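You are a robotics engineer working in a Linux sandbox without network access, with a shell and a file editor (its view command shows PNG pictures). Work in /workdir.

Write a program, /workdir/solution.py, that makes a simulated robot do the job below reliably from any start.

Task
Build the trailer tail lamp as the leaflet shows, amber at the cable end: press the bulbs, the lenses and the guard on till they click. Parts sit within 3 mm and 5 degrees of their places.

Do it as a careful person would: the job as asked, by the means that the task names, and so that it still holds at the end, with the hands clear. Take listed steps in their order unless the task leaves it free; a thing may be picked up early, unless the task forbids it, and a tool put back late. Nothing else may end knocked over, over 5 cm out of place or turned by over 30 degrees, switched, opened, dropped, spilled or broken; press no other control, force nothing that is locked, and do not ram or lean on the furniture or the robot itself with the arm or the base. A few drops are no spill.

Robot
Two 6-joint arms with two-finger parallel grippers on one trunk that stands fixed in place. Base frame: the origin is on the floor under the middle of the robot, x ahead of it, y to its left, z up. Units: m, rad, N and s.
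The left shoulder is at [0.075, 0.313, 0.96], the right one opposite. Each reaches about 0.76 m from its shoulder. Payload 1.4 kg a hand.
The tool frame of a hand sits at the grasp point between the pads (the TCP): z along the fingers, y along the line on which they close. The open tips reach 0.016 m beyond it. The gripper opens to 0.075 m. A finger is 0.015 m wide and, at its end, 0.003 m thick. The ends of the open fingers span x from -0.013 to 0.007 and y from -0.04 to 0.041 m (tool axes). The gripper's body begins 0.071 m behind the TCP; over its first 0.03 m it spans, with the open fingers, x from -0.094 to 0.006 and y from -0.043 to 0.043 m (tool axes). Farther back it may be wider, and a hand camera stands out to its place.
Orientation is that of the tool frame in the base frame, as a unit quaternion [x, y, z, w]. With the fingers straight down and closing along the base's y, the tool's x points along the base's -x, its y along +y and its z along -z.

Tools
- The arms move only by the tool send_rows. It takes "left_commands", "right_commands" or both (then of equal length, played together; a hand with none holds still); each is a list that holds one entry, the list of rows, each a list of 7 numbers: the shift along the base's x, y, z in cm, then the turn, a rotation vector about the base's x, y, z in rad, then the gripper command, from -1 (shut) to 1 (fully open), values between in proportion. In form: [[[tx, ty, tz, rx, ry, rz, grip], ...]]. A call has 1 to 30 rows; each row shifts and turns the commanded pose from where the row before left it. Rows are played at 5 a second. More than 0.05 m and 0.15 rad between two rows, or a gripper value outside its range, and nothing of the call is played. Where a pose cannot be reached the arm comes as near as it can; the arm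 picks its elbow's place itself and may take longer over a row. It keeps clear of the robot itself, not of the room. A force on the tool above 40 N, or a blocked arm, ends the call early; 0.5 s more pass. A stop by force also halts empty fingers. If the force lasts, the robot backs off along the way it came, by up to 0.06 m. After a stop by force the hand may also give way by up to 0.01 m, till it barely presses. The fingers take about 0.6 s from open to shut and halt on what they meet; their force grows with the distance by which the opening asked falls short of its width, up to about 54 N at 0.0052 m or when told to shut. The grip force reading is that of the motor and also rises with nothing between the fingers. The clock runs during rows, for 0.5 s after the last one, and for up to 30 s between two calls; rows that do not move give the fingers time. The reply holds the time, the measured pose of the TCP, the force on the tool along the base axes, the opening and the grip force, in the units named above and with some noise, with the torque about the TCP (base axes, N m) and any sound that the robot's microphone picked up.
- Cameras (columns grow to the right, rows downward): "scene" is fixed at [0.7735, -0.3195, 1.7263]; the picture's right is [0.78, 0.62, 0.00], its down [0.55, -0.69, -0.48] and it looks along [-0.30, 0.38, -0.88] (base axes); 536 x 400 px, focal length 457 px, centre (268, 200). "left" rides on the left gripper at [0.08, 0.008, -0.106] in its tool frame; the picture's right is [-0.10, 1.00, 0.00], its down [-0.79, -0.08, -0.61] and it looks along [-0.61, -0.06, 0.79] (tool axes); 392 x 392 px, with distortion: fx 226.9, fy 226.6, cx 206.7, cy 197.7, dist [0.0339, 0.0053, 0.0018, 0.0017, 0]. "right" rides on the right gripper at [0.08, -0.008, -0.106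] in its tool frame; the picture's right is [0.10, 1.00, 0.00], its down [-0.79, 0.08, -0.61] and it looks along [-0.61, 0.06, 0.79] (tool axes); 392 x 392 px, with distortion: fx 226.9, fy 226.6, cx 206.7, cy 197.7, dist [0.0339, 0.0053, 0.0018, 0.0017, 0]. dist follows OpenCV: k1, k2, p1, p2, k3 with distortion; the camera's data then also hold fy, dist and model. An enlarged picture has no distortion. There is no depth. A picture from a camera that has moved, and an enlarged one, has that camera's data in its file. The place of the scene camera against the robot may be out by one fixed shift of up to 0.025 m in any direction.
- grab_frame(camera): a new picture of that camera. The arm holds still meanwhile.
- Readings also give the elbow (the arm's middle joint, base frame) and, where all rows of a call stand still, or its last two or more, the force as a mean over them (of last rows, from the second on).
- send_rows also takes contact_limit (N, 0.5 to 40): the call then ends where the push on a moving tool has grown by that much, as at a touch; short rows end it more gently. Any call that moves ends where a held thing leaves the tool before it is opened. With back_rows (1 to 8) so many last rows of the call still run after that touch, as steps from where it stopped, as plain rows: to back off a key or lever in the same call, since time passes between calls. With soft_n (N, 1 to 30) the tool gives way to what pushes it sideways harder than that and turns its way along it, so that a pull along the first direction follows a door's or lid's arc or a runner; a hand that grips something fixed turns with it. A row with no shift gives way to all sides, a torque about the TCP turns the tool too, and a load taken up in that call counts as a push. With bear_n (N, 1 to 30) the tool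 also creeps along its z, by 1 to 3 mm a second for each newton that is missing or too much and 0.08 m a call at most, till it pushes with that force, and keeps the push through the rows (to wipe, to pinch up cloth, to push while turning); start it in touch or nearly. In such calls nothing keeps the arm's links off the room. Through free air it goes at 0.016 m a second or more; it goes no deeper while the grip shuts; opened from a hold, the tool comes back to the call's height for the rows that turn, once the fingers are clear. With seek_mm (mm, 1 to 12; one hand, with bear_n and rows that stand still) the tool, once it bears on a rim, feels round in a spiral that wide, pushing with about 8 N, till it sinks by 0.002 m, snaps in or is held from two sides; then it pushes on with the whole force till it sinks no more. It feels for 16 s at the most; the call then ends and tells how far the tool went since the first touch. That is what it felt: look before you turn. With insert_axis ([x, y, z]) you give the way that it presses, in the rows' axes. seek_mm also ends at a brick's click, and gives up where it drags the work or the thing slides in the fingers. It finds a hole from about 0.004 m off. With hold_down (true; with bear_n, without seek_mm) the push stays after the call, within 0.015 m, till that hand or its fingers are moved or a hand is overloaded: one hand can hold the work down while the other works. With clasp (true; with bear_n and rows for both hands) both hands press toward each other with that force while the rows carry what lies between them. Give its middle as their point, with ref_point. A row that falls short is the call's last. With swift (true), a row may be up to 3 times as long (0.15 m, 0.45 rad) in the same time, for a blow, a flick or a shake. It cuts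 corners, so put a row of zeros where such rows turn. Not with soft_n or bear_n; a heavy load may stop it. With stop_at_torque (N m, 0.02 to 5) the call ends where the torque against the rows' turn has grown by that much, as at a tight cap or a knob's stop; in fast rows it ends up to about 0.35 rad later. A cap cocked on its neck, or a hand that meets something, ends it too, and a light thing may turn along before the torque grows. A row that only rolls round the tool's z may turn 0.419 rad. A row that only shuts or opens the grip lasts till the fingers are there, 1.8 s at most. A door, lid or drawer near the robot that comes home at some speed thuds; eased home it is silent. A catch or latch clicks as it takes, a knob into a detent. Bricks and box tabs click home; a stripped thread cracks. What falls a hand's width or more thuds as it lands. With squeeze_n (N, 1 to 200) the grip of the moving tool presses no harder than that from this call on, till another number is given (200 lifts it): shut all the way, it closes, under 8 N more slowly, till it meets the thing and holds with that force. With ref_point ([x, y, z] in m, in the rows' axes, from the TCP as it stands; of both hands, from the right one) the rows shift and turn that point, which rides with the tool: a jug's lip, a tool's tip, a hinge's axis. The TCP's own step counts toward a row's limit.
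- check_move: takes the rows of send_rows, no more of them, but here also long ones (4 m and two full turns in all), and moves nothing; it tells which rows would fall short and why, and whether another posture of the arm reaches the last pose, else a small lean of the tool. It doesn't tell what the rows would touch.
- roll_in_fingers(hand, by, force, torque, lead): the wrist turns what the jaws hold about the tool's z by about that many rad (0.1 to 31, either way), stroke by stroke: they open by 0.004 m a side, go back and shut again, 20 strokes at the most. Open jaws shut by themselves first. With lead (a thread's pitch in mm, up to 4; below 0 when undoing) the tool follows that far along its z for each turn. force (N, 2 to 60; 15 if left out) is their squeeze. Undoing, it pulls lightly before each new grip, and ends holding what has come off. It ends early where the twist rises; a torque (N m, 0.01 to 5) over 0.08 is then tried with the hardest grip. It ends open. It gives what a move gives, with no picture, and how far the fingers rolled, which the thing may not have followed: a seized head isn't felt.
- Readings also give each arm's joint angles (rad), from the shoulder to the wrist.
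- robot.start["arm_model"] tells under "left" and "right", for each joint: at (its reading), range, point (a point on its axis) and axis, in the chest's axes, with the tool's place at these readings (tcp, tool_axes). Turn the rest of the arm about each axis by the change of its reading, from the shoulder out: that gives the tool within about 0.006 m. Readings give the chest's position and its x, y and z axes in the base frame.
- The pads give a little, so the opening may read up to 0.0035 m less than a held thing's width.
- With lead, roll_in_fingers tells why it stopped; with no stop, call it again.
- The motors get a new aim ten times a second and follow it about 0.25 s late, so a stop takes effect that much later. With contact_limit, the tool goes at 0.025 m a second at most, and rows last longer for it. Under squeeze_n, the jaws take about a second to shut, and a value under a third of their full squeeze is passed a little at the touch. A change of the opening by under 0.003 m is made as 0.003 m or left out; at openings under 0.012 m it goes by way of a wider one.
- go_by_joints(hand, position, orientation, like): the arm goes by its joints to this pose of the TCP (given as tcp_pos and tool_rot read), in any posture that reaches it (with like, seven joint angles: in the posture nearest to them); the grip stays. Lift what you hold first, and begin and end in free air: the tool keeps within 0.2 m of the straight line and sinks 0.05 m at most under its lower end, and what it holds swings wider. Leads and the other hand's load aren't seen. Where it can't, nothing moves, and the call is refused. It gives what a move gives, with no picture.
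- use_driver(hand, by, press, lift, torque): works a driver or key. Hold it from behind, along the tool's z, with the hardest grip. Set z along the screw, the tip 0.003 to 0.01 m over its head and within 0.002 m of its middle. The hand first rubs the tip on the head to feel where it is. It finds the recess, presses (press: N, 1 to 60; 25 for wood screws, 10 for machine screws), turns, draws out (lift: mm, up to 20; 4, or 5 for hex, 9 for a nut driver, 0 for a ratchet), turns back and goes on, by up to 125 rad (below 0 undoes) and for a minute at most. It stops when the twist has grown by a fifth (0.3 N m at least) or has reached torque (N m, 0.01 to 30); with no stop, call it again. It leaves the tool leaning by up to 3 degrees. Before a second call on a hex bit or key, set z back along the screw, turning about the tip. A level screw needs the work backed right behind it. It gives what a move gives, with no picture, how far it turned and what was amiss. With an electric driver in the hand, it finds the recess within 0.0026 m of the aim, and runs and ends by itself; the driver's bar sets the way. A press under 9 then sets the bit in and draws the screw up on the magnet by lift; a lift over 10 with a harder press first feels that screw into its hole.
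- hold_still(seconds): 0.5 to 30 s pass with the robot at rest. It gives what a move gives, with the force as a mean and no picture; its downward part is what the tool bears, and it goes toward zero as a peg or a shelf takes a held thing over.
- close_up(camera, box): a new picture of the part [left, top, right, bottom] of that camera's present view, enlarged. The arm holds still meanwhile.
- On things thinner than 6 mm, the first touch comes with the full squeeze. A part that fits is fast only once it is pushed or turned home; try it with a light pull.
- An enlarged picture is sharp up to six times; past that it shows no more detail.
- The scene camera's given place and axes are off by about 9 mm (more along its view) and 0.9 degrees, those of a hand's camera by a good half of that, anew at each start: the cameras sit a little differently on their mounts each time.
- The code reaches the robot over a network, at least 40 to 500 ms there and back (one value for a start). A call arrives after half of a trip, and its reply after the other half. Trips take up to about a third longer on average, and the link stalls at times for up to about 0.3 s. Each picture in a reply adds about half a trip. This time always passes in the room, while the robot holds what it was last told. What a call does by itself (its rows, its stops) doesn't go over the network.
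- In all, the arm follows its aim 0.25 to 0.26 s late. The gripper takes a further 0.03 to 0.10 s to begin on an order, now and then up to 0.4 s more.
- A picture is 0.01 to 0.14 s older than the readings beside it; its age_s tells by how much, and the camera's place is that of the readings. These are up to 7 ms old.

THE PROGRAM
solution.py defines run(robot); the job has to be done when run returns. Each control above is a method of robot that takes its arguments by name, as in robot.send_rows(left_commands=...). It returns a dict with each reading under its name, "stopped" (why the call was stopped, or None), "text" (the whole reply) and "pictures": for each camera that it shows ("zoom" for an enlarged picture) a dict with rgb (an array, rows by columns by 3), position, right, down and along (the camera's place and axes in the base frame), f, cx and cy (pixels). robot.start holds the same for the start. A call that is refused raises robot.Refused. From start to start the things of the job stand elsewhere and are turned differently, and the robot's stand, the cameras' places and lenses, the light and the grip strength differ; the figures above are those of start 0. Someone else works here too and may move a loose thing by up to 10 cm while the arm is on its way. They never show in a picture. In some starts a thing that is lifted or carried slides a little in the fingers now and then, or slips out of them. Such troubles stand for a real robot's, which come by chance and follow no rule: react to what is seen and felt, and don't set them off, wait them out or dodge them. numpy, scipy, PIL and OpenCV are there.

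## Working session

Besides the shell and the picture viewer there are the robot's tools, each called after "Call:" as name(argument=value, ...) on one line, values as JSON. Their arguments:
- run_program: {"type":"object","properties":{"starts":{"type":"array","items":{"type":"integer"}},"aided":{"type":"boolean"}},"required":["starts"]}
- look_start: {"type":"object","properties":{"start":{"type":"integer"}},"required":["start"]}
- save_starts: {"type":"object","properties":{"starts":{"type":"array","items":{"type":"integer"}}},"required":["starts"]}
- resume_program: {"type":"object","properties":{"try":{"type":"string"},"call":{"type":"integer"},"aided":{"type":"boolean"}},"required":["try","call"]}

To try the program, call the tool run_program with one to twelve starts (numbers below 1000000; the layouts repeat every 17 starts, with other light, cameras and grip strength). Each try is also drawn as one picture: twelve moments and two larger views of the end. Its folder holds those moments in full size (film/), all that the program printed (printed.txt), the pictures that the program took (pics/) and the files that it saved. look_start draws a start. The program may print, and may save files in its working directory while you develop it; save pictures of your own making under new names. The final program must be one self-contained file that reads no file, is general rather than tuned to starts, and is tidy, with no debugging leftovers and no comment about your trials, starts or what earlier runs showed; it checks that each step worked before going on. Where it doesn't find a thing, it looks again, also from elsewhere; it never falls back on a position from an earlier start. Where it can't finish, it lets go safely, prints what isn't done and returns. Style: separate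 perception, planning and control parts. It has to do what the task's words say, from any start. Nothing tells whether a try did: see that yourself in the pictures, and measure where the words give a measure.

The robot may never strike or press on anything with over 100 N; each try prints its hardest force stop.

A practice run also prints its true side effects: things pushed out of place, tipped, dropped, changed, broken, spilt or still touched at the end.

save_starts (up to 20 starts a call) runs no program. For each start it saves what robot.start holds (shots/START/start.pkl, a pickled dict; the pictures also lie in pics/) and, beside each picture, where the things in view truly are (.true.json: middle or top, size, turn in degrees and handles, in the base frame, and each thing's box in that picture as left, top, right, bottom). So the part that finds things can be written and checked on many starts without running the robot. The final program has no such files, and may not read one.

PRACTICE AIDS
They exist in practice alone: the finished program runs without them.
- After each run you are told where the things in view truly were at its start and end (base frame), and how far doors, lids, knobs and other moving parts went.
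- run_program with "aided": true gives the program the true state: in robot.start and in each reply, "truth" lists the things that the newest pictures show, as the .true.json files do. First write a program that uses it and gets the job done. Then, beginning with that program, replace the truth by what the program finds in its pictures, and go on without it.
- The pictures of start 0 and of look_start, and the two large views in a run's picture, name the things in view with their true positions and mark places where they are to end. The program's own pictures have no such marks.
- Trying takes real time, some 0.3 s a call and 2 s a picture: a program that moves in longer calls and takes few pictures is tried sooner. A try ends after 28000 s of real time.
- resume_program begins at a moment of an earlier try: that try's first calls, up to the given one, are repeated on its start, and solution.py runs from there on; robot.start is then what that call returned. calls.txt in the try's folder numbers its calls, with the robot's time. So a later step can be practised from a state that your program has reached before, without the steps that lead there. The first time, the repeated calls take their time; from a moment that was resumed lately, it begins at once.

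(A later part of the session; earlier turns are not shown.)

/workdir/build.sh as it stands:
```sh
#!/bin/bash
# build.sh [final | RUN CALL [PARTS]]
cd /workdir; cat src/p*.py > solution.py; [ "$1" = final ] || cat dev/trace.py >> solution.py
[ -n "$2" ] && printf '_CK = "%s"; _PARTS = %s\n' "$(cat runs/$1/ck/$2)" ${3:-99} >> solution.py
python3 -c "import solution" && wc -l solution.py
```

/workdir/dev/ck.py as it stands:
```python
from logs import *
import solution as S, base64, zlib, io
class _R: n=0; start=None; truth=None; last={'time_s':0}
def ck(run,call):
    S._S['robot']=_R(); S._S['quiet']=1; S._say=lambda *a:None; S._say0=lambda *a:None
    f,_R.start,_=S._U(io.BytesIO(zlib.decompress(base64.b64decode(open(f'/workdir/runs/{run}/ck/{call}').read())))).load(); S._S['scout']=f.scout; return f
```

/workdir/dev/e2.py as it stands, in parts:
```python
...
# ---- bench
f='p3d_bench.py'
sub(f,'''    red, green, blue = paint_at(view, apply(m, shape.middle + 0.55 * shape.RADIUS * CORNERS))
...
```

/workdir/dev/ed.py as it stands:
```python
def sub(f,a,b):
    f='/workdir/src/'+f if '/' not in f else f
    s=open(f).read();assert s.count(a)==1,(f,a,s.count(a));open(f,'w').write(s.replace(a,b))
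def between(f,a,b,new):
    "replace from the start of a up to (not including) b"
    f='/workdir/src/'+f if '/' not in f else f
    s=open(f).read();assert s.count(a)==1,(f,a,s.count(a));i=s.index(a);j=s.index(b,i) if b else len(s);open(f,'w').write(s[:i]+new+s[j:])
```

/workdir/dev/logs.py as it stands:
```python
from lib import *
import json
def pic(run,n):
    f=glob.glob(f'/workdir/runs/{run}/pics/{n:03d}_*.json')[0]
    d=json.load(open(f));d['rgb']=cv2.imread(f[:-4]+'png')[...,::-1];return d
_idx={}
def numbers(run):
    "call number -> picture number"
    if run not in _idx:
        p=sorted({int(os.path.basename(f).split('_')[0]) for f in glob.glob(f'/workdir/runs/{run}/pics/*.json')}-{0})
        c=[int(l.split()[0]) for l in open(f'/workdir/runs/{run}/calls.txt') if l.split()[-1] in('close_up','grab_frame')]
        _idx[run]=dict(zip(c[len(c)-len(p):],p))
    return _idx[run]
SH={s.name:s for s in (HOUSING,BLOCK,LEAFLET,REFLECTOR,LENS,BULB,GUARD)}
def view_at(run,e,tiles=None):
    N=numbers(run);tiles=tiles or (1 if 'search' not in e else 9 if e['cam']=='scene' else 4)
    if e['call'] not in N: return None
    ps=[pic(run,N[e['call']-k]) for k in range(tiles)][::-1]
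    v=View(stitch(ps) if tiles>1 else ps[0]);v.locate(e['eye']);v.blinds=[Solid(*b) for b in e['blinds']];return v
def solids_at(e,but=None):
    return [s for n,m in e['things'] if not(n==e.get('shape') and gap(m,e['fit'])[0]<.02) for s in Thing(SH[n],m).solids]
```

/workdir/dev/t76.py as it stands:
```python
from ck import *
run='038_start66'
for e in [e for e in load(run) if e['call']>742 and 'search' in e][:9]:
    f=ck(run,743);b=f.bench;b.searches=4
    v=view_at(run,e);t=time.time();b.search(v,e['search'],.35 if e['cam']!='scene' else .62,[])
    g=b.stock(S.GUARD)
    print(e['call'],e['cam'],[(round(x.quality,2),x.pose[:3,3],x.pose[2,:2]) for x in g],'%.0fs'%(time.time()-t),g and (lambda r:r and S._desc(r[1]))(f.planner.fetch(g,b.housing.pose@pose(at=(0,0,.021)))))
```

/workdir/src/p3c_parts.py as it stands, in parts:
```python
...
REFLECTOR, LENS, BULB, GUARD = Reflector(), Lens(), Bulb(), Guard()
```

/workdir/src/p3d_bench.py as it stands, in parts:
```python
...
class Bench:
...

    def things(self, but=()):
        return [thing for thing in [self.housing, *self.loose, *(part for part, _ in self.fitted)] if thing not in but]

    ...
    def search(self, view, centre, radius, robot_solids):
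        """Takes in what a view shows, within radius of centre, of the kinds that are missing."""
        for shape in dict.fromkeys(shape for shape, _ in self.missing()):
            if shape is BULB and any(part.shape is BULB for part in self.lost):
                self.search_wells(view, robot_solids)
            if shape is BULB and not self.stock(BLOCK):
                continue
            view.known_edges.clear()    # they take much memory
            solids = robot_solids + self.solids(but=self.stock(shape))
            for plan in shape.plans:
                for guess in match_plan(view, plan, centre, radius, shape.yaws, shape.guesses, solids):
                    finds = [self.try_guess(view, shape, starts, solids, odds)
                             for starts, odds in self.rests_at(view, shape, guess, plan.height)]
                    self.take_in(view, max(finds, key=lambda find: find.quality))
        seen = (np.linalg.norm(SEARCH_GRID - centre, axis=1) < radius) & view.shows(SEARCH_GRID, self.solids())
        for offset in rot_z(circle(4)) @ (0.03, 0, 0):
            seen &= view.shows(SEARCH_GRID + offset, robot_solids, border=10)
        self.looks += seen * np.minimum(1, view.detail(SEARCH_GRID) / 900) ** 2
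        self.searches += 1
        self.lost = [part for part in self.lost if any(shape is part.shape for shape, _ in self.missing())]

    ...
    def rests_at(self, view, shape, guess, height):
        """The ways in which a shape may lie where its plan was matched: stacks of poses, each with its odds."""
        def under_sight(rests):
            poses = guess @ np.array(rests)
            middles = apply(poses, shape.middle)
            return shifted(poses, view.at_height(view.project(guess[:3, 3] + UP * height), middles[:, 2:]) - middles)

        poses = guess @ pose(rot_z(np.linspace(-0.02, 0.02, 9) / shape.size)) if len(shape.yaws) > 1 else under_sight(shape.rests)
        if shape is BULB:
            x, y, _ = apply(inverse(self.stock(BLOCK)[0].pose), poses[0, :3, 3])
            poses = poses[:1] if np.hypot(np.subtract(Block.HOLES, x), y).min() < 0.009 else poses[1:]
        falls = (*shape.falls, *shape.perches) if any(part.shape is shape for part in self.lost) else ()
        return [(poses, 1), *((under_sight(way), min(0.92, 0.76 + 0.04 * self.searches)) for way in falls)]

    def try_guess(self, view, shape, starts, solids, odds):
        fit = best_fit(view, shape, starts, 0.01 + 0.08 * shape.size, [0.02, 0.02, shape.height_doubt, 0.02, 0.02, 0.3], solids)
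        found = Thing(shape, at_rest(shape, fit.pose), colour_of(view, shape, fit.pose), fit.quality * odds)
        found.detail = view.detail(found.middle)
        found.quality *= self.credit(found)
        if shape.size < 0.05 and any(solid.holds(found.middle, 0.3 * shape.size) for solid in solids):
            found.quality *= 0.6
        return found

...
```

```bash
cd /workdir/dev; export OMP_NUM_THREADS=1; cat > e.py <<'EOF'
from ed import *
between('p3d_bench.py','        falls = (*shape.falls','''
    def try_guess''','''        if not self.is_lost(shape):
            return [(poses, 1)]
        return [(poses, 1), *((under_sight(way), 0.95) for way in shape.perches),
                *((under_sight(way), min(0.92, 0.76 + 0.04 * self.searches)) for way in shape.falls)]
''')
sub('p3d_bench.py','if shape is BULB and any(part.shape is BULB for part in self.lost):','if shape is BULB and self.is_lost(BULB):')
sub('p3d_bench.py','''    def things(self''','''    def is_lost(self, shape):
        return any(part.shape is shape for part in self.lost)

    def things(self''')
sub('p3d_bench.py','shape.yaws, shape.guesses, solids):','shape.yaws, shape.guesses, robot_solids if shape.perches else solids):')
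EOF
python3 e.py; cd ..; ./build.sh; cd dev; python3 t76.py; cd ..; ./build.sh 038_start66 743
```

```text
2507 solution.py
748 left [(np.float64(0.7), array([0.307, 0.163, 0.756]), array([ 0.002, -0.005]))] 1s left cost 3.1 tilt 0 az 11 at [307. 163. 756.] w 6
754 left [] 4s []
759 left [(np.float64(0.76), array([0.305, 0.163, 0.757]), array([-0.002,  0.002]))] 4s left cost 3.1 tilt 0 az 11 at [305. 163. 757.] w 6
765 left [] 4s []
776 scene [(np.float64(0.83), array([0.3  , 0.179, 0.74 ]), array([-0.,  0.]))] 5s None
781 left [] 3s []
787 left [] 4s []
792 left [] 1s []
797 left [] 5s []
2508 solution.py
```

Call:
resume_program(try="038_start66", call=743)

```text
start 66: the program ran to its end; ended at 1873 s after 117 calls; force stops 0; side effects: none; picture: runs/043_start66/film.png
truly, at the start (base frame, m): tail lamp housing middle [0.409, 0.071, 0.757], turned 144.0 degrees; reflector middle [0.418, 0.296, 0.751], turned 87.0 degrees; reflector middle [0.211, 0.278, 0.751], turned -11.0 degrees; reflector middle [0.274, 0.47, 0.751], turned -96.0 degrees; reflector middle [0.3, 0.337, 0.751], turned -78.0 degrees; amber bulb middle [0.353, -0.144, 0.75], turned -101.0 degrees; amber lens middle [0.644, -0.146, 0.763], turned 127.0 degrees; clear bulb middle [0.184, 0.066, 0.75], turned 146.0 degrees; red lens middle [0.691, -0.25, 0.763], turned -166.0 degrees; clear bulb middle [0.562, -0.12, 0.75], turned 170.0 degrees; red lens middle [0.529, -0.192, 0.763], turned 150.0 degrees; clear bulb middle [0.256, -0.052, 0.75], turned -113.0 degrees; white lens middle [0.712, -0.096, 0.763], turned -55.0 degrees; stone guard middle [0.537, 0.117, 0.771], turned -48.0 degrees; leaflet middle [0.694, 0.199, 0.873], turned -41.0 degrees
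truly, at the end (base frame, m): tail lamp housing middle [0.41, 0.072, 0.757], turned 144.0 degrees; reflector middle [0.312, 0.144, 0.769], turned -134.0 degrees; amber lens middle [0.476, 0.023, 0.785], turned 178.0 degrees; clear bulb middle [0.312, 0.144, 0.778], turned 51.0 degrees; red lens middle [0.366, 0.104, 0.785], turned 162.0 degrees; red lens middle [0.421, 0.063, 0.785], turned 52.0 degrees; white lens middle [0.312, 0.144, 0.785], turned 165.0 degrees; stone guard middle [0.394, 0.084, 0.789], turned 144.0 degrees; end cover middle [-0.226, 0.7, 0.755], turned -45.0 degrees; carb cleaner can middle [0.255, 0.834, 0.838], turned -36.0 degrees
Setback: the left arm was stopped: stopped in row 10 (left hand): the held thing left the tool; the commanded pose is now the measured one
Setback: the left arm was stopped: stopped in row 14 (left hand): the held thing left the tool; the commanded pose is now the measured one
left 0
```

```bash
cd /workdir && ls && ls -d */ | head -50 && wc -l src/*.py && cat build.sh && cat dev/tr.sh dev/sum.sh
```

```text
__pycache__
build.sh
dev
mont.py
pics
runs
shots
solution.py
src
src_old
start0
v
__pycache__/
dev/
pics/
runs/
shots/
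src/
src_old/
start0/
v/
    17 src/p0_head.py
   148 src/p1_geometry.py
   123 src/p2_kinematics.py
   308 src/p3a_camera.py
   164 src/p3b_shapes.py
   107 src/p3c_parts.py
   230 src/p3d_bench.py
   172 src/p4a_room.py
   344 src/p4b_planner.py
   211 src/p5a_arm.py
   225 src/p5b_scout.py
   301 src/p5c_fitter.py
    39 src/p6_job.py
  2389 total
#!/bin/bash
# build.sh [final | RUN CALL [PARTS]]
cd /workdir; cat src/p*.py > solution.py; [ "$1" = final ] || cat dev/trace.py >> solution.py
[ -n "$2" ] && printf '_CK = "%s"; _PARTS = %s\n' "$(cat runs/$1/ck/$2)" ${3:-99} >> solution.py
python3 -c "import solution" && wc -l solution.py
#!/bin/bash
# tr.sh run from to : compact trace
awk -v a=${2:-0} -v b=${3:-99999} '$1>=a && $1<=b' /workdir/runs/$1/trace.txt | sed -E 's/ +/ /g; s/np.float64//; s/array//; s/ creep [0-9.]+//; s/\[ /[/g; s/\. / /g; s/\.\]/]/g; s/(search \[[^]]*\]).*\| miss/\1 miss/' | grep -v "TEXT ..stops so far[^,]*, the hardest at [0-9]* N..$" | uniq | cut -c1-${W:-170}
#!/bin/bash
# sum.sh RUNNUMBER : one line per start
for d in /workdir/runs/$1_start*; do echo "${d##*_start} snaps $(grep -c 'heard: snap' $d/trace.txt) $(grep TEXT $d/trace.txt | grep -v "\['heard: snap'\]" | sed 's/  */ /g' | cut -c1-90 | tr '\n' ';') | $(grep -E '!!!' $d/trace.txt | sed 's/!!! //; s/SETBACK the//; s/  */ /g; s/\[.*//' | cut -c1-40 | tr '\n' ';')"; done
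```

```bash
cd /workdir && W=220 dev/tr.sh 043_start66 | head -150
```

```text
 743 === FIT guard 0.0 t=1670
 748 search [303 243 760] miss [] cpu 2
 748 FETCH left cost 3.1 tilt 0 az 11 at [307 163 756] w 6
 750 scene guard 0.95 [0.1 -1.3 1.2]
 755 fit guard sup 0.74 q 0.77 [0.1 -1.4 -0.3] [-10 -2 -4]
 761 miss 5.5/4.1 0.9/0.4 |
 761 fit guard sup 0.72 q 0.77 [-0.2 0.1 0 ] [-0 2 2]
 764 miss v 0.8/-0.8 0.8/-0.8
 764 shut 5.4
 765 TEXT ['stopped in row 10 (left hand): the held thing left the tool; the commanded pose is now the measured one']
 765 !!! SETBACK the left arm was stopped: stopped in row 10 (left hand): the held thing left the tool; the commanded pose is now the measured one
 765 !!! LOST guard [302.9 164.5 781.1]
 771 search [261 195 760] miss [] cpu 5
 771 FETCH left cost 3.1 tilt 0 az 8 at [302 168 757] w 6
 773 scene guard 0.91 [2.3 -3.3 2.6]
 778 fit guard sup 0.75 q 0.78 [1 -0.6 -0.6] [-4 -6 -2]
 784 miss 5.0/3.6 0.9/1.4 |
 784 fit guard sup 0.75 q 0.78 [0.1 0.2 -0.3] [-0 -3 -1]
 787 miss v 1.9/0.3 1.9/0.3
 787 shut 5.4
 788 TEXT ['stopped in row 14 (left hand): the held thing left the tool; the commanded pose is now the measured one']
 788 !!! SETBACK the left arm was stopped: stopped in row 14 (left hand): the held thing left the tool; the commanded pose is now the measured one
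 788 !!! LOST guard [299.3 168.7 797.6]
 795 search [260 197 760] miss [] cpu 5
 795 FETCH left cost 3.1 tilt 0 az 0 at [304 173 757] w 6
 798 scene guard 0.97 [1.9 -2.5 2 ]
 803 fit guard sup 0.76 q 0.79 [1 -0.6 -1 ] [-11 -9 -2]
 809 miss 6.0/4.1 0.4/0.1 |
 809 fit guard sup 0.74 q 0.79 [0.4 0.2 -0.1] [0 -1 0]
 812 miss v 1.0/0.2 1.0/0.2
 812 shut 5.4
 817 fit guard sup 0.66 q 0.74 [-0.8 -0.1 0.7] [-3 3 3]
 817 fit guard sup 0.70 q 0.76 [-1.3 0.1 1 ] [-6 8 1]
 817 in hand [0.5 -0.3 0.4 -13.5 -5.9 1.5]
 817 PUT left cost 0.0 tilt 0 az -126 at [385 112 761] w 6
 820 fit housing sup 0.84 q 0.67 [1.7 -0 0.2] [-4 2 -1]
 824 fit guard sup 0.67 q 0.76 [-0.1 -0.6 0.4] [-8 8 2]
 824 fit guard sup 0.67 q 0.77 [-0.1 -0.6 0.4] [-8 8 2]
 824 in hand [0.5 -0.3 0.4 -13.5 -5.9 1.5]
 830 miss 1.0/4.6 0.9/-0.3 |
 830 fit guard sup 0.64 q 0.74 [-0.3 -0.2 -0 ] [-5 1 3]
 830 in hand [0.5 -0.3 0.4 -13.5 -5.9 1.5]
 835 miss v 0.6/-0.5 0.6/-0.5
 835 fit guard sup 0.68 q 0.77 [-0.2 -0.2 -0 ] [-3 1 2]
 835 fit guard sup 0.69 q 0.77 [-0.2 -0.2 -0.1] [-3 1 1]
 835 in hand [0.5 -0.3 0.4 -13.5 -5.9 1.5]
 838 miss 0.6/-0.5 0.9/-0.6 0.9/-0.6
 838 PRESS right cost 0.3 tilt 18 az 53 at [387 112 758] w 0
 843 fit housing sup 0.79 q 0.29 [-0.8 1 0.6] [-3 6 -0]
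 844 shut 0.0
 856 miss 4.5/-2.9 1.5/-0.9 1.0/-1.3 1.7/1.0 0.8/0.4 |
 856 TEXT ['heard: snap']
 857 push 0.0,0.5,-1.5(4,5,8) -0.2,0.4,-2.4(-2,-1,8) -0.2,0.2,-2.9(3,4,11) -0.0,-0.4,-3.4(-2,1,13) -0.4,-0.4,-3.9(-2,-1,14) -0.9,-0.6,-5.2(-4,-2,16) -0.4,0.6,-2.0(-1,-1,3)
 860 END t=1873 cpu=18
```

```bash
cd /workdir && ls runs/043_start66 runs/043_start66/pics | head -80; cat dev/sh.py; sed -n '760,767p;785,790p;810,816p' runs/043_start66/calls.txt | cut -c1-400
```

```text
runs/043_start66:
calls.txt
ck
film
film.png
log.pkl
pics
printed.txt
solution.py
trace.txt

runs/043_start66/pics:
801_zoom.json
801_zoom.png
802_zoom.json
802_zoom.png
803_zoom.json
803_zoom.png
804_zoom.json
804_zoom.png
806_zoom.json
806_zoom.png
808_zoom.json
808_zoom.png
809_zoom.json
809_zoom.png
810_zoom.json
810_zoom.png
811_zoom.json
811_zoom.png
815_zoom.json
815_zoom.png
816_zoom.json
816_zoom.png
817_zoom.json
817_zoom.png
818_zoom.json
818_zoom.png
825_zoom.json
825_zoom.png
826_zoom.json
826_zoom.png
827_zoom.json
827_zoom.png
828_zoom.json
828_zoom.png
830_zoom.json
830_zoom.png
832_zoom.json
832_zoom.png
833_zoom.json
833_zoom.png
834_zoom.json
834_zoom.png
835_zoom.json
835_zoom.png
838_zoom.json
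838_zoom.png
839_zoom.json
839_zoom.png
840_zoom.json
840_zoom.png
841_zoom.json
841_zoom.png
849_zoom.json
849_zoom.png
850_zoom.json
850_zoom.png
851_zoom.json
851_zoom.png
852_zoom.json
852_zoom.png
855_zoom.json
855_zoom.png
857_zoom.json
857_zoom.png
858_zoom.json
858_zoom.png
859_zoom.json
859_zoom.png
"sh.py run cols scale call... : pictures of these calls with fits drawn"
from logs import *
run=sys.argv[1];L=load(run);ims=[]
for c in sys.argv[4:]:
    r=run=c.split(":")[0] if ":" in c else run
    if ':' in c: r,c=c.split(':');L=load(r)
    es=[e for e in L if e['call']==int(c)]
    if not es: im=pic(r,numbers(r)[int(c)])['rgb'][...,::-1].copy()
    else:
        e=es[-1];v=view_at(r,e);k=2 if v.size[0]<500 else 1
        if 'search' in e:
            im=draw(v,None,None,k)
            for n,m in e['things']: draw(v,SH[n],m,k,im=im)
        else: im=draw(v,SH[e['shape']],e['fit'],k,solids=solids_at(e) if not e['held'] or e['shape']=='housing' else ())
    im=cv2.resize(im,(784,784*im.shape[0]//im.shape[1]),interpolation=cv2.INTER_AREA);cv2.putText(im,c,(8,30),0,1,(0,255,255),2);ims.append(im)
mont(ims,'/workdir/v/a.png',int(sys.argv[2]),float(sys.argv[3]))
760 1694.8 s close_up
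761 1694.9 s close_up
762 1698.6 s send_rows
763 1699.3 s send_rows
764 1700.7 s send_rows
765 1703.4 s send_rows
766 1704.4 s send_rows
767 1707.9 s send_rows
785 1728.8 s send_rows
786 1729.6 s send_rows
787 1731.0 s send_rows
788 1734.6 s send_rows
789 1735.6 s send_rows
790 1742.3 s send_rows
810 1771.6 s send_rows
811 1772.3 s send_rows
812 1774.1 s send_rows
813 1778.1 s send_rows
814 1778.1 s close_up
815 1778.2 s close_up
816 1778.3 s close_up
```

```bash
cd /workdir && cat src/p5c_fitter.py src/p6_job.py
```

```text
# ======================================================================================================
# Control, 3: handling the parts
# ======================================================================================================

class Fitter:
    """Brings one part after the other to its seat. Each step ends early if what it sees calls for a new plan."""
    MOST_STEPS, MOST_REPEATS = 50, 10
    NUDGES = (0, 0, 0.0012, -0.0012, 0.0022, -0.0022)   # of the aim, towards the camera's side, after each refusal
    APPROACH = 0.028        # the height above a grip at which the hand is lined up

    def __init__(self, scout):
        self.scout, self.bench, self.planner = scout, scout.bench, scout.planner
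        self.move = None        # the last one begun
        self.placed = None      # the part that is on its seat but not yet known to be home
        self.clicks = 0         # how many had been heard when it went in
        self.refusals = 0       # how often the present part would not go in
        self.replans = 0        # how often a plan was given up since the fingers last shut or opened

    @property
    def carrier(self):
        return next((arm for arm in self.scout.arms.values() if arm.load), None)

    def fit(self, shape, colour, x):
        """Fits a part at x along the housing; tells whether it is home."""
        method, setbacks, doubts, self.refusals = METHODS[shape], Counter(), 0, 0
        seat, release = pose(at=(x, 0, method.seat)), pose(at=(x, 0, method.release))
        for _ in range(self.MOST_STEPS):
            try:
                arm = self.carrier
                if arm and (arm.load.part.shape, arm.load.part.colour) != (shape, colour):
                    self.set_aside(arm)
                elif arm:
                    self.deliver(arm, seat, release)
                elif self.placed is None:
                    self.fetch(shape, colour, release)
                    doubts = 0
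                elif doubts >= 2:
                    self.take_back(shifted(self.placed.pose, 0.003 * UP))
                else:
                    home = self.press(seat) if method.presses else self.inspect(seat)
                    if home:
                        self.placed = None
                        return True
                    doubts += home is not None
            except Setback as setback:
                self.recover(setback)
                setbacks[str(setback)] += 1
                if max(setbacks.values()) >= self.MOST_REPEATS:
                    break
        return False

    def recover(self, setback):
        print("Setback:", setback)
        arm = self.carrier
        if arm and arm.width < arm.load.hold.width - 0.004 and (arm.load.part.shape is not BULB or arm.width < 0.019):
            arm.load.part.pose = arm.tcp @ inverse(arm.load.tcp)
            self.bench.lose(arm.load.part)
            arm.load = None
            arm.open(FULL_OPENING / 2)
        elif self.move:
            self.planner.failures.append((self.move.side, self.move.tcp))
            for part in self.bench.parts_near(self.move.tcp[:3, 3], 0.17) if isinstance(setback, Blocked) else []:
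                self.bench.lose(part)
        self.move = None

    def strayed(self, planned, found, distance, angle):
        """Whether a pose is too far from its plan. The more plans were given up, the more is put up with."""
        too_far = np.greater(gap(planned, found), np.multiply((distance, angle), max(1, self.replans / 2))).any()
        self.replans += too_far
        return too_far

    def hover(self, move):
        """Takes the move's arm to its place above the work; None if it had to be calibrated instead."""
        arm = self.scout.arms[move.side]
        if not arm.model.ready:
            return self.scout.calibrate(arm)
        self.move = move
        self.scout.travel(arm, arm.model.joints(lifted(arm.model, move.tcp, RISE)))
        if self.scout.guard_has_moved(arm):
            self.move = None
            raise Setback("the guard has been moved")
        return arm

    def fetch(self, shape, colour, release):
        """Takes a part of this kind; or, if none can be had as it stands, does something about that."""
        bench, planner = self.bench, self.planner
        shapes = [part.shape for part in bench.lost]
        if not bench.stock(shape, colour) or shape in shapes:
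            self.scout.hunt([shape, BLOCK] if shape is BULB else [shape])
        if bench.searches < 8:
            self.scout.hunt(shapes + [BLOCK] * (BULB in shapes), most_looks=6)
        goal, stock = bench.housing.pose @ release, bench.stock(shape, colour)
        on_seat = bench.parts_near(goal[:3, 3], 0.03)
        parts = [part for part in on_seat if part in stock] or stock
        choice = planner.remove([part for part in on_seat if part not in stock]) or planner.fetch(parts, goal)
        dragging = shape is LENS and (choice is None or choice[1].cost > Planner.RELAY + 2) and planner.drag(parts)
        if dragging:
            return self.drag(*dragging)
        choice = choice or planner.clear_away(parts)
        if choice is None:
            for part in parts:
                bench.lose(part, refuted=True)
            raise Setback(f"no {shape.name} for this place can be taken")
        part, move = choice
        arm = self.hover(move)
        if arm:
            arm.open(move.hold.opening)
            tcp = self.line_up(arm, part, move, 0.001)
            if tcp is not None:
                self.grasp(arm, part, move.hold, tcp)

    def line_up(self, arm, part, move, tolerance):
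        """Brings the hand above a part, by eye. Gives its working pose; None if the plan no longer fits."""
        planned, aim = part.pose, None
        for _ in range(4):
            if self.scout.is_hidden(arm, part):
                break
            seen = self.scout.look_at(arm, part)
            if seen is None or seen.colour != part.colour:
                self.bench.lose(part, refuted=seen is None)
                raise Setback(f"the {part.shape.name} is not where it was")
            part.pose = at_rest(part.shape, seen.pose)
            if self.strayed(planned, part.pose, 0.006, 0.12):
                return None
            tcp = seen.pose @ inverse(planned) @ move.tcp
            if aim is not None and gap(tcp, aim)[0] < 1.5 * tolerance:
                return tcp
            aim = tcp
            arm.settle(aim, self.APPROACH, FINGERTIPS, tolerance)
        if aim is None:
            raise Setback(f"the {part.shape.name} is hidden from this side")
        return aim

    def drag(self, lens, move, shift):
        """Draws a lens nearer, a little at a time, for as long as it is seen to follow the fingers."""
        arm = self.hover(move)
        if arm is None:
            return
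        arm.shut(40)
        tcp = self.line_up(arm, lens, move, 0.0025)
        if tcp is None:
            return
        arm.glide(tcp, self.APPROACH, -0.003, step=0.003)
        for _ in range(3):
            arm.drag(tcp, shift / 3)
            tcp, before = shifted(tcp, shift / 3), lens.pose
            lens.pose = shifted(before, shift / 6)
            seen = self.scout.look_at(arm, lens, 0.02)
            lens.pose = at_rest(LENS, seen.pose) if seen else lens.pose
            follows = seen is not None and gap(lens.pose, before)[0] > 0.007
            if not follows:
                break
        arm.glide(tcp, 0, RISE)
        self.replans = 0
        if not follows:
            raise Setback("the lens does not follow the fingers")

    def grasp(self, arm, part, held, tcp):
        method, self.replans = METHODS[part.shape], 0
        sideways, above = arm.lower(tcp, self.APPROACH, 0, FINGERTIPS)
        if sideways < (0.005 if part.shape is LENS else 0.003) and above < 0.003:
            arm.send([shifted(arm.command, 0.004 * UP)])
            arm.shut(6 if part.shape is BULB and held not in method.holds else method.squeeze)
            if (0.02 if part.shape is BULB else held.width - 0.004) < arm.width < held.width + 0.003:
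                self.bench.loose.remove(part)
                arm.load = Load(part, held, held.tcp @ inverse(tcp) @ arm.tcp, held in method.holds)
            else:
                arm.open(held.opening)
        arm.glide(tcp, 0.004, RISE)
        if arm.load is None:
            raise (Blocked if above > 0.008 else Setback)(f"the fingers missed the {part.shape.name}")
        self.scout.look_in_hand(arm)

    def deliver(self, arm, seat, release):
        load, goal = arm.load, self.bench.housing.pose @ release
        if arm.width < 0.003:
            raise Setback(f"the {load.part.shape.name} is no longer in the hand")
        put = self.planner.put(arm.side, load.part, load.hold, goal)
        if not load.firm or put.cost > Planner.RELAY + 2:
            relay = self.planner.lay_down(arm.side, load.part, load.hold, goal)
            if relay:
                return self.lay_down(relay)
        if put.cost < np.inf and load.refusals < 4:
            return self.insert(put, seat)
        self.set_aside(arm)

    def set_aside(self, arm):
        move = self.planner.set_aside(arm.side, arm.load.part, arm.load.hold)
        if move is None:
            raise Setback(f"there is no place to put the {arm.load.part.shape.name}")
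        self.lay_down(move)

    def let_go(self, arm, tcp, may_lift=False):
        """Opens the hand and takes it up from a working pose. Fingers that are too low could open against a rim."""
        arm.relax()
        height = 0.0
        while may_lift and height < 0.02 and arm.miss(tcp, FINGERTIPS)[1] < -0.001:
            arm.glide(tcp, height, height + 0.003)
            height += 0.003
        arm.open(arm.load.hold.opening if arm.miss(tcp, FINGERTIPS)[1] > -0.0025 else arm.width + 0.005)
        arm.load, self.replans = None, 0
        arm.glide(tcp, max(height, 0.004), RISE)

    def lay_down(self, move):
        arm = self.hover(move)
        self.scout.look_in_hand(arm)
        part, tcp = arm.load.part, move.part @ arm.load.tcp
        if self.strayed(move.tcp, tcp, 0.006, 0.2):
            return
        arm.settle(tcp, 0.015, FINGERTIPS, 0.002)
        if arm.lower(tcp, 0.015, -0.001, FINGERTIPS)[1] > 0.01:
            arm.glide(tcp, 0.004, RISE)
            raise Blocked(f"the place for the {part.shape.name} is taken")
        part.pose = at_rest(part.shape, move.part)
        self.bench.loose.append(part)
        self.let_go(arm, tcp)

    def insert(self, move, seat):
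        place = inverse(self.bench.housing.pose) @ move.part
        arm = self.hover(move)
        housing = self.scout.look_at_housing(arm)
        if housing is None:
            return
        load, shape, aim = arm.load, arm.load.part.shape, None
        method, nudge = METHODS[shape], self.NUDGES[self.refusals % len(self.NUDGES)]
        goal = shifted(housing @ place, nudge * unit(move.tcp[:3, 0] * (1, 1, 0)))
        entry = method.entry - method.release
        for _ in range(3):
            self.scout.look_in_hand(arm)
            tcp, feet = goal @ load.tcp, apply(inverse(load.tcp), shape.feet)
            if self.strayed(move.tcp, tcp, 0.01, 0.2):
                return
            if aim is not None and np.abs(apply(aim, feet) - apply(tcp, feet))[:, :2].max() < 0.0012:
                break
            aim = tcp
            arm.settle(tcp, entry, feet, 0.0012 if shape is GUARD else 0.0007)
        self.clicks = self.heard()
        entered = np.less(arm.lower(aim, entry, 0, apply(inverse(aim) @ goal, shape.feet), 0.003), (0.005, 0.0025)).all()
        if entered:
            self.scout.look_in_hand(arm)
            entered = arm.miss(goal @ load.tcp, apply(inverse(load.tcp), shape.feet))[0] < 0.005
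        if not entered and self.heard() == self.clicks:
            self.refusals, load.refusals, load.measured = self.refusals + 1, load.refusals + 1, False
            arm.glide(aim, 0, RISE)
            raise Setback(f"the {shape.name} did not go into its seat")
        self.placed, load.part.pose = load.part, self.bench.housing.pose @ seat
        self.bench.fitted.append((load.part, seat))
        self.let_go(arm, aim, may_lift=self.heard() == self.clicks)

    def heard(self):
        return sum(arm.clicks for arm in self.scout.arms.values())

    def inspect(self, seat):
        """Whether the placed part is seen to sit on its seat; None if the housing had to be found anew."""
        arm = self.scout.arms[self.move.side] if self.move else next(a for a in self.scout.arms.values() if a.model.ready)
        housing = self.scout.look_at_housing(arm)
        if housing is None:
            return None
        seen = self.scout.look_at(arm, self.placed, 0.008)
        return seen is not None and gap(seen.pose, housing @ seat)[0] < 0.005

    def press(self, seat):
        """Presses on the placed part with shut fingers. Whether it clicked; None if nothing was pressed."""
        if self.heard() > self.clicks:
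            return True
        move = self.planner.press(self.placed)
        if move is None:
            raise Setback(f"no hand can press the {self.placed.shape.name}")
        place = inverse(self.bench.housing.pose) @ move.tcp
        arm = self.hover(move)
        housing = arm and self.scout.look_at_housing(arm)
        if housing is None:
            return None
        if self.placed.shape is BULB:
            seen = self.scout.look_in_well(arm, self.placed, housing @ seat)
            if seen[2, 2] < 0.97:
                self.take_back(seen)
                raise Setback("the bulb leans in its socket")
        tcp = housing @ place
        arm.shut(40)
        arm.settle(tcp, 0.014, FINGERTIPS, 0.0008)
        arm.glide(tcp, 0.014, -0.003, step=0.003)
        arm.push(tcp, apply(inverse(move.hold.tcp), UP * self.placed.shape.solids[-1].high[2]))
        arm.glide(tcp, 0, RISE, step=0.008)
        return self.heard() > self.clicks

    def take_back(self, m):
        """Counts a part that will not go home as loose again, in this pose, to be taken and put anew."""
        self.bench.fitted.pop()
        self.bench.loose.append(self.placed)
        self.placed.pose, self.placed, self.move = m, None, None

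    def finish(self):
        """Lays down what is still held and takes both hands clear."""
        for _ in range(4):
            if self.carrier:
                self.set_aside(self.carrier)
        for arm in self.scout.arms.values():
            self.scout.park(arm)


# ======================================================================================================
# The job
# ======================================================================================================

# The leaflet's steps, each with its parts' colours and places from the cable end on.
STEPS = [(REFLECTOR, [("", x) for x in Housing.WELLS]),
         (BULB, list(zip(("amber", "clear", "clear", "clear"), Housing.WELLS))),
         (LENS, list(zip(("amber", "red", "red", "clear"), Housing.WELLS))),
         (GUARD, [("", 0.0)])]


def persist(step, tries=3):
    """Takes a step till it meets no setback; tells whether it came to that."""
    for _ in range(tries):
        try:
            step()
            return True
        except Setback as setback:
            print("Setback:", setback)
    return False


def run(robot):
    scout = Scout(robot)
    fitter = Fitter(scout)
    to_do = [(shape, colour, x) for shape, parts in STEPS for colour, x in parts]
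    if persist(scout.survey):
        for arm in sorted(scout.arms.values(), key=lambda arm: flat_distance(ARM_FOOT[arm.side], scout.bench.housing.middle)):
            persist(lambda: scout.calibrate(arm), tries=2)
        persist(lambda: scout.hunt([shape for shape, _ in STOCK]))
        while to_do and fitter.fit(*to_do[0]):
            to_do.pop(0)
    persist(fitter.finish)
    if to_do:
        print("Not done:", ", ".join(f"{colour} {shape.name}".strip() for shape, colour, _ in to_do))
    else:
        print("The lamp is built.")
```

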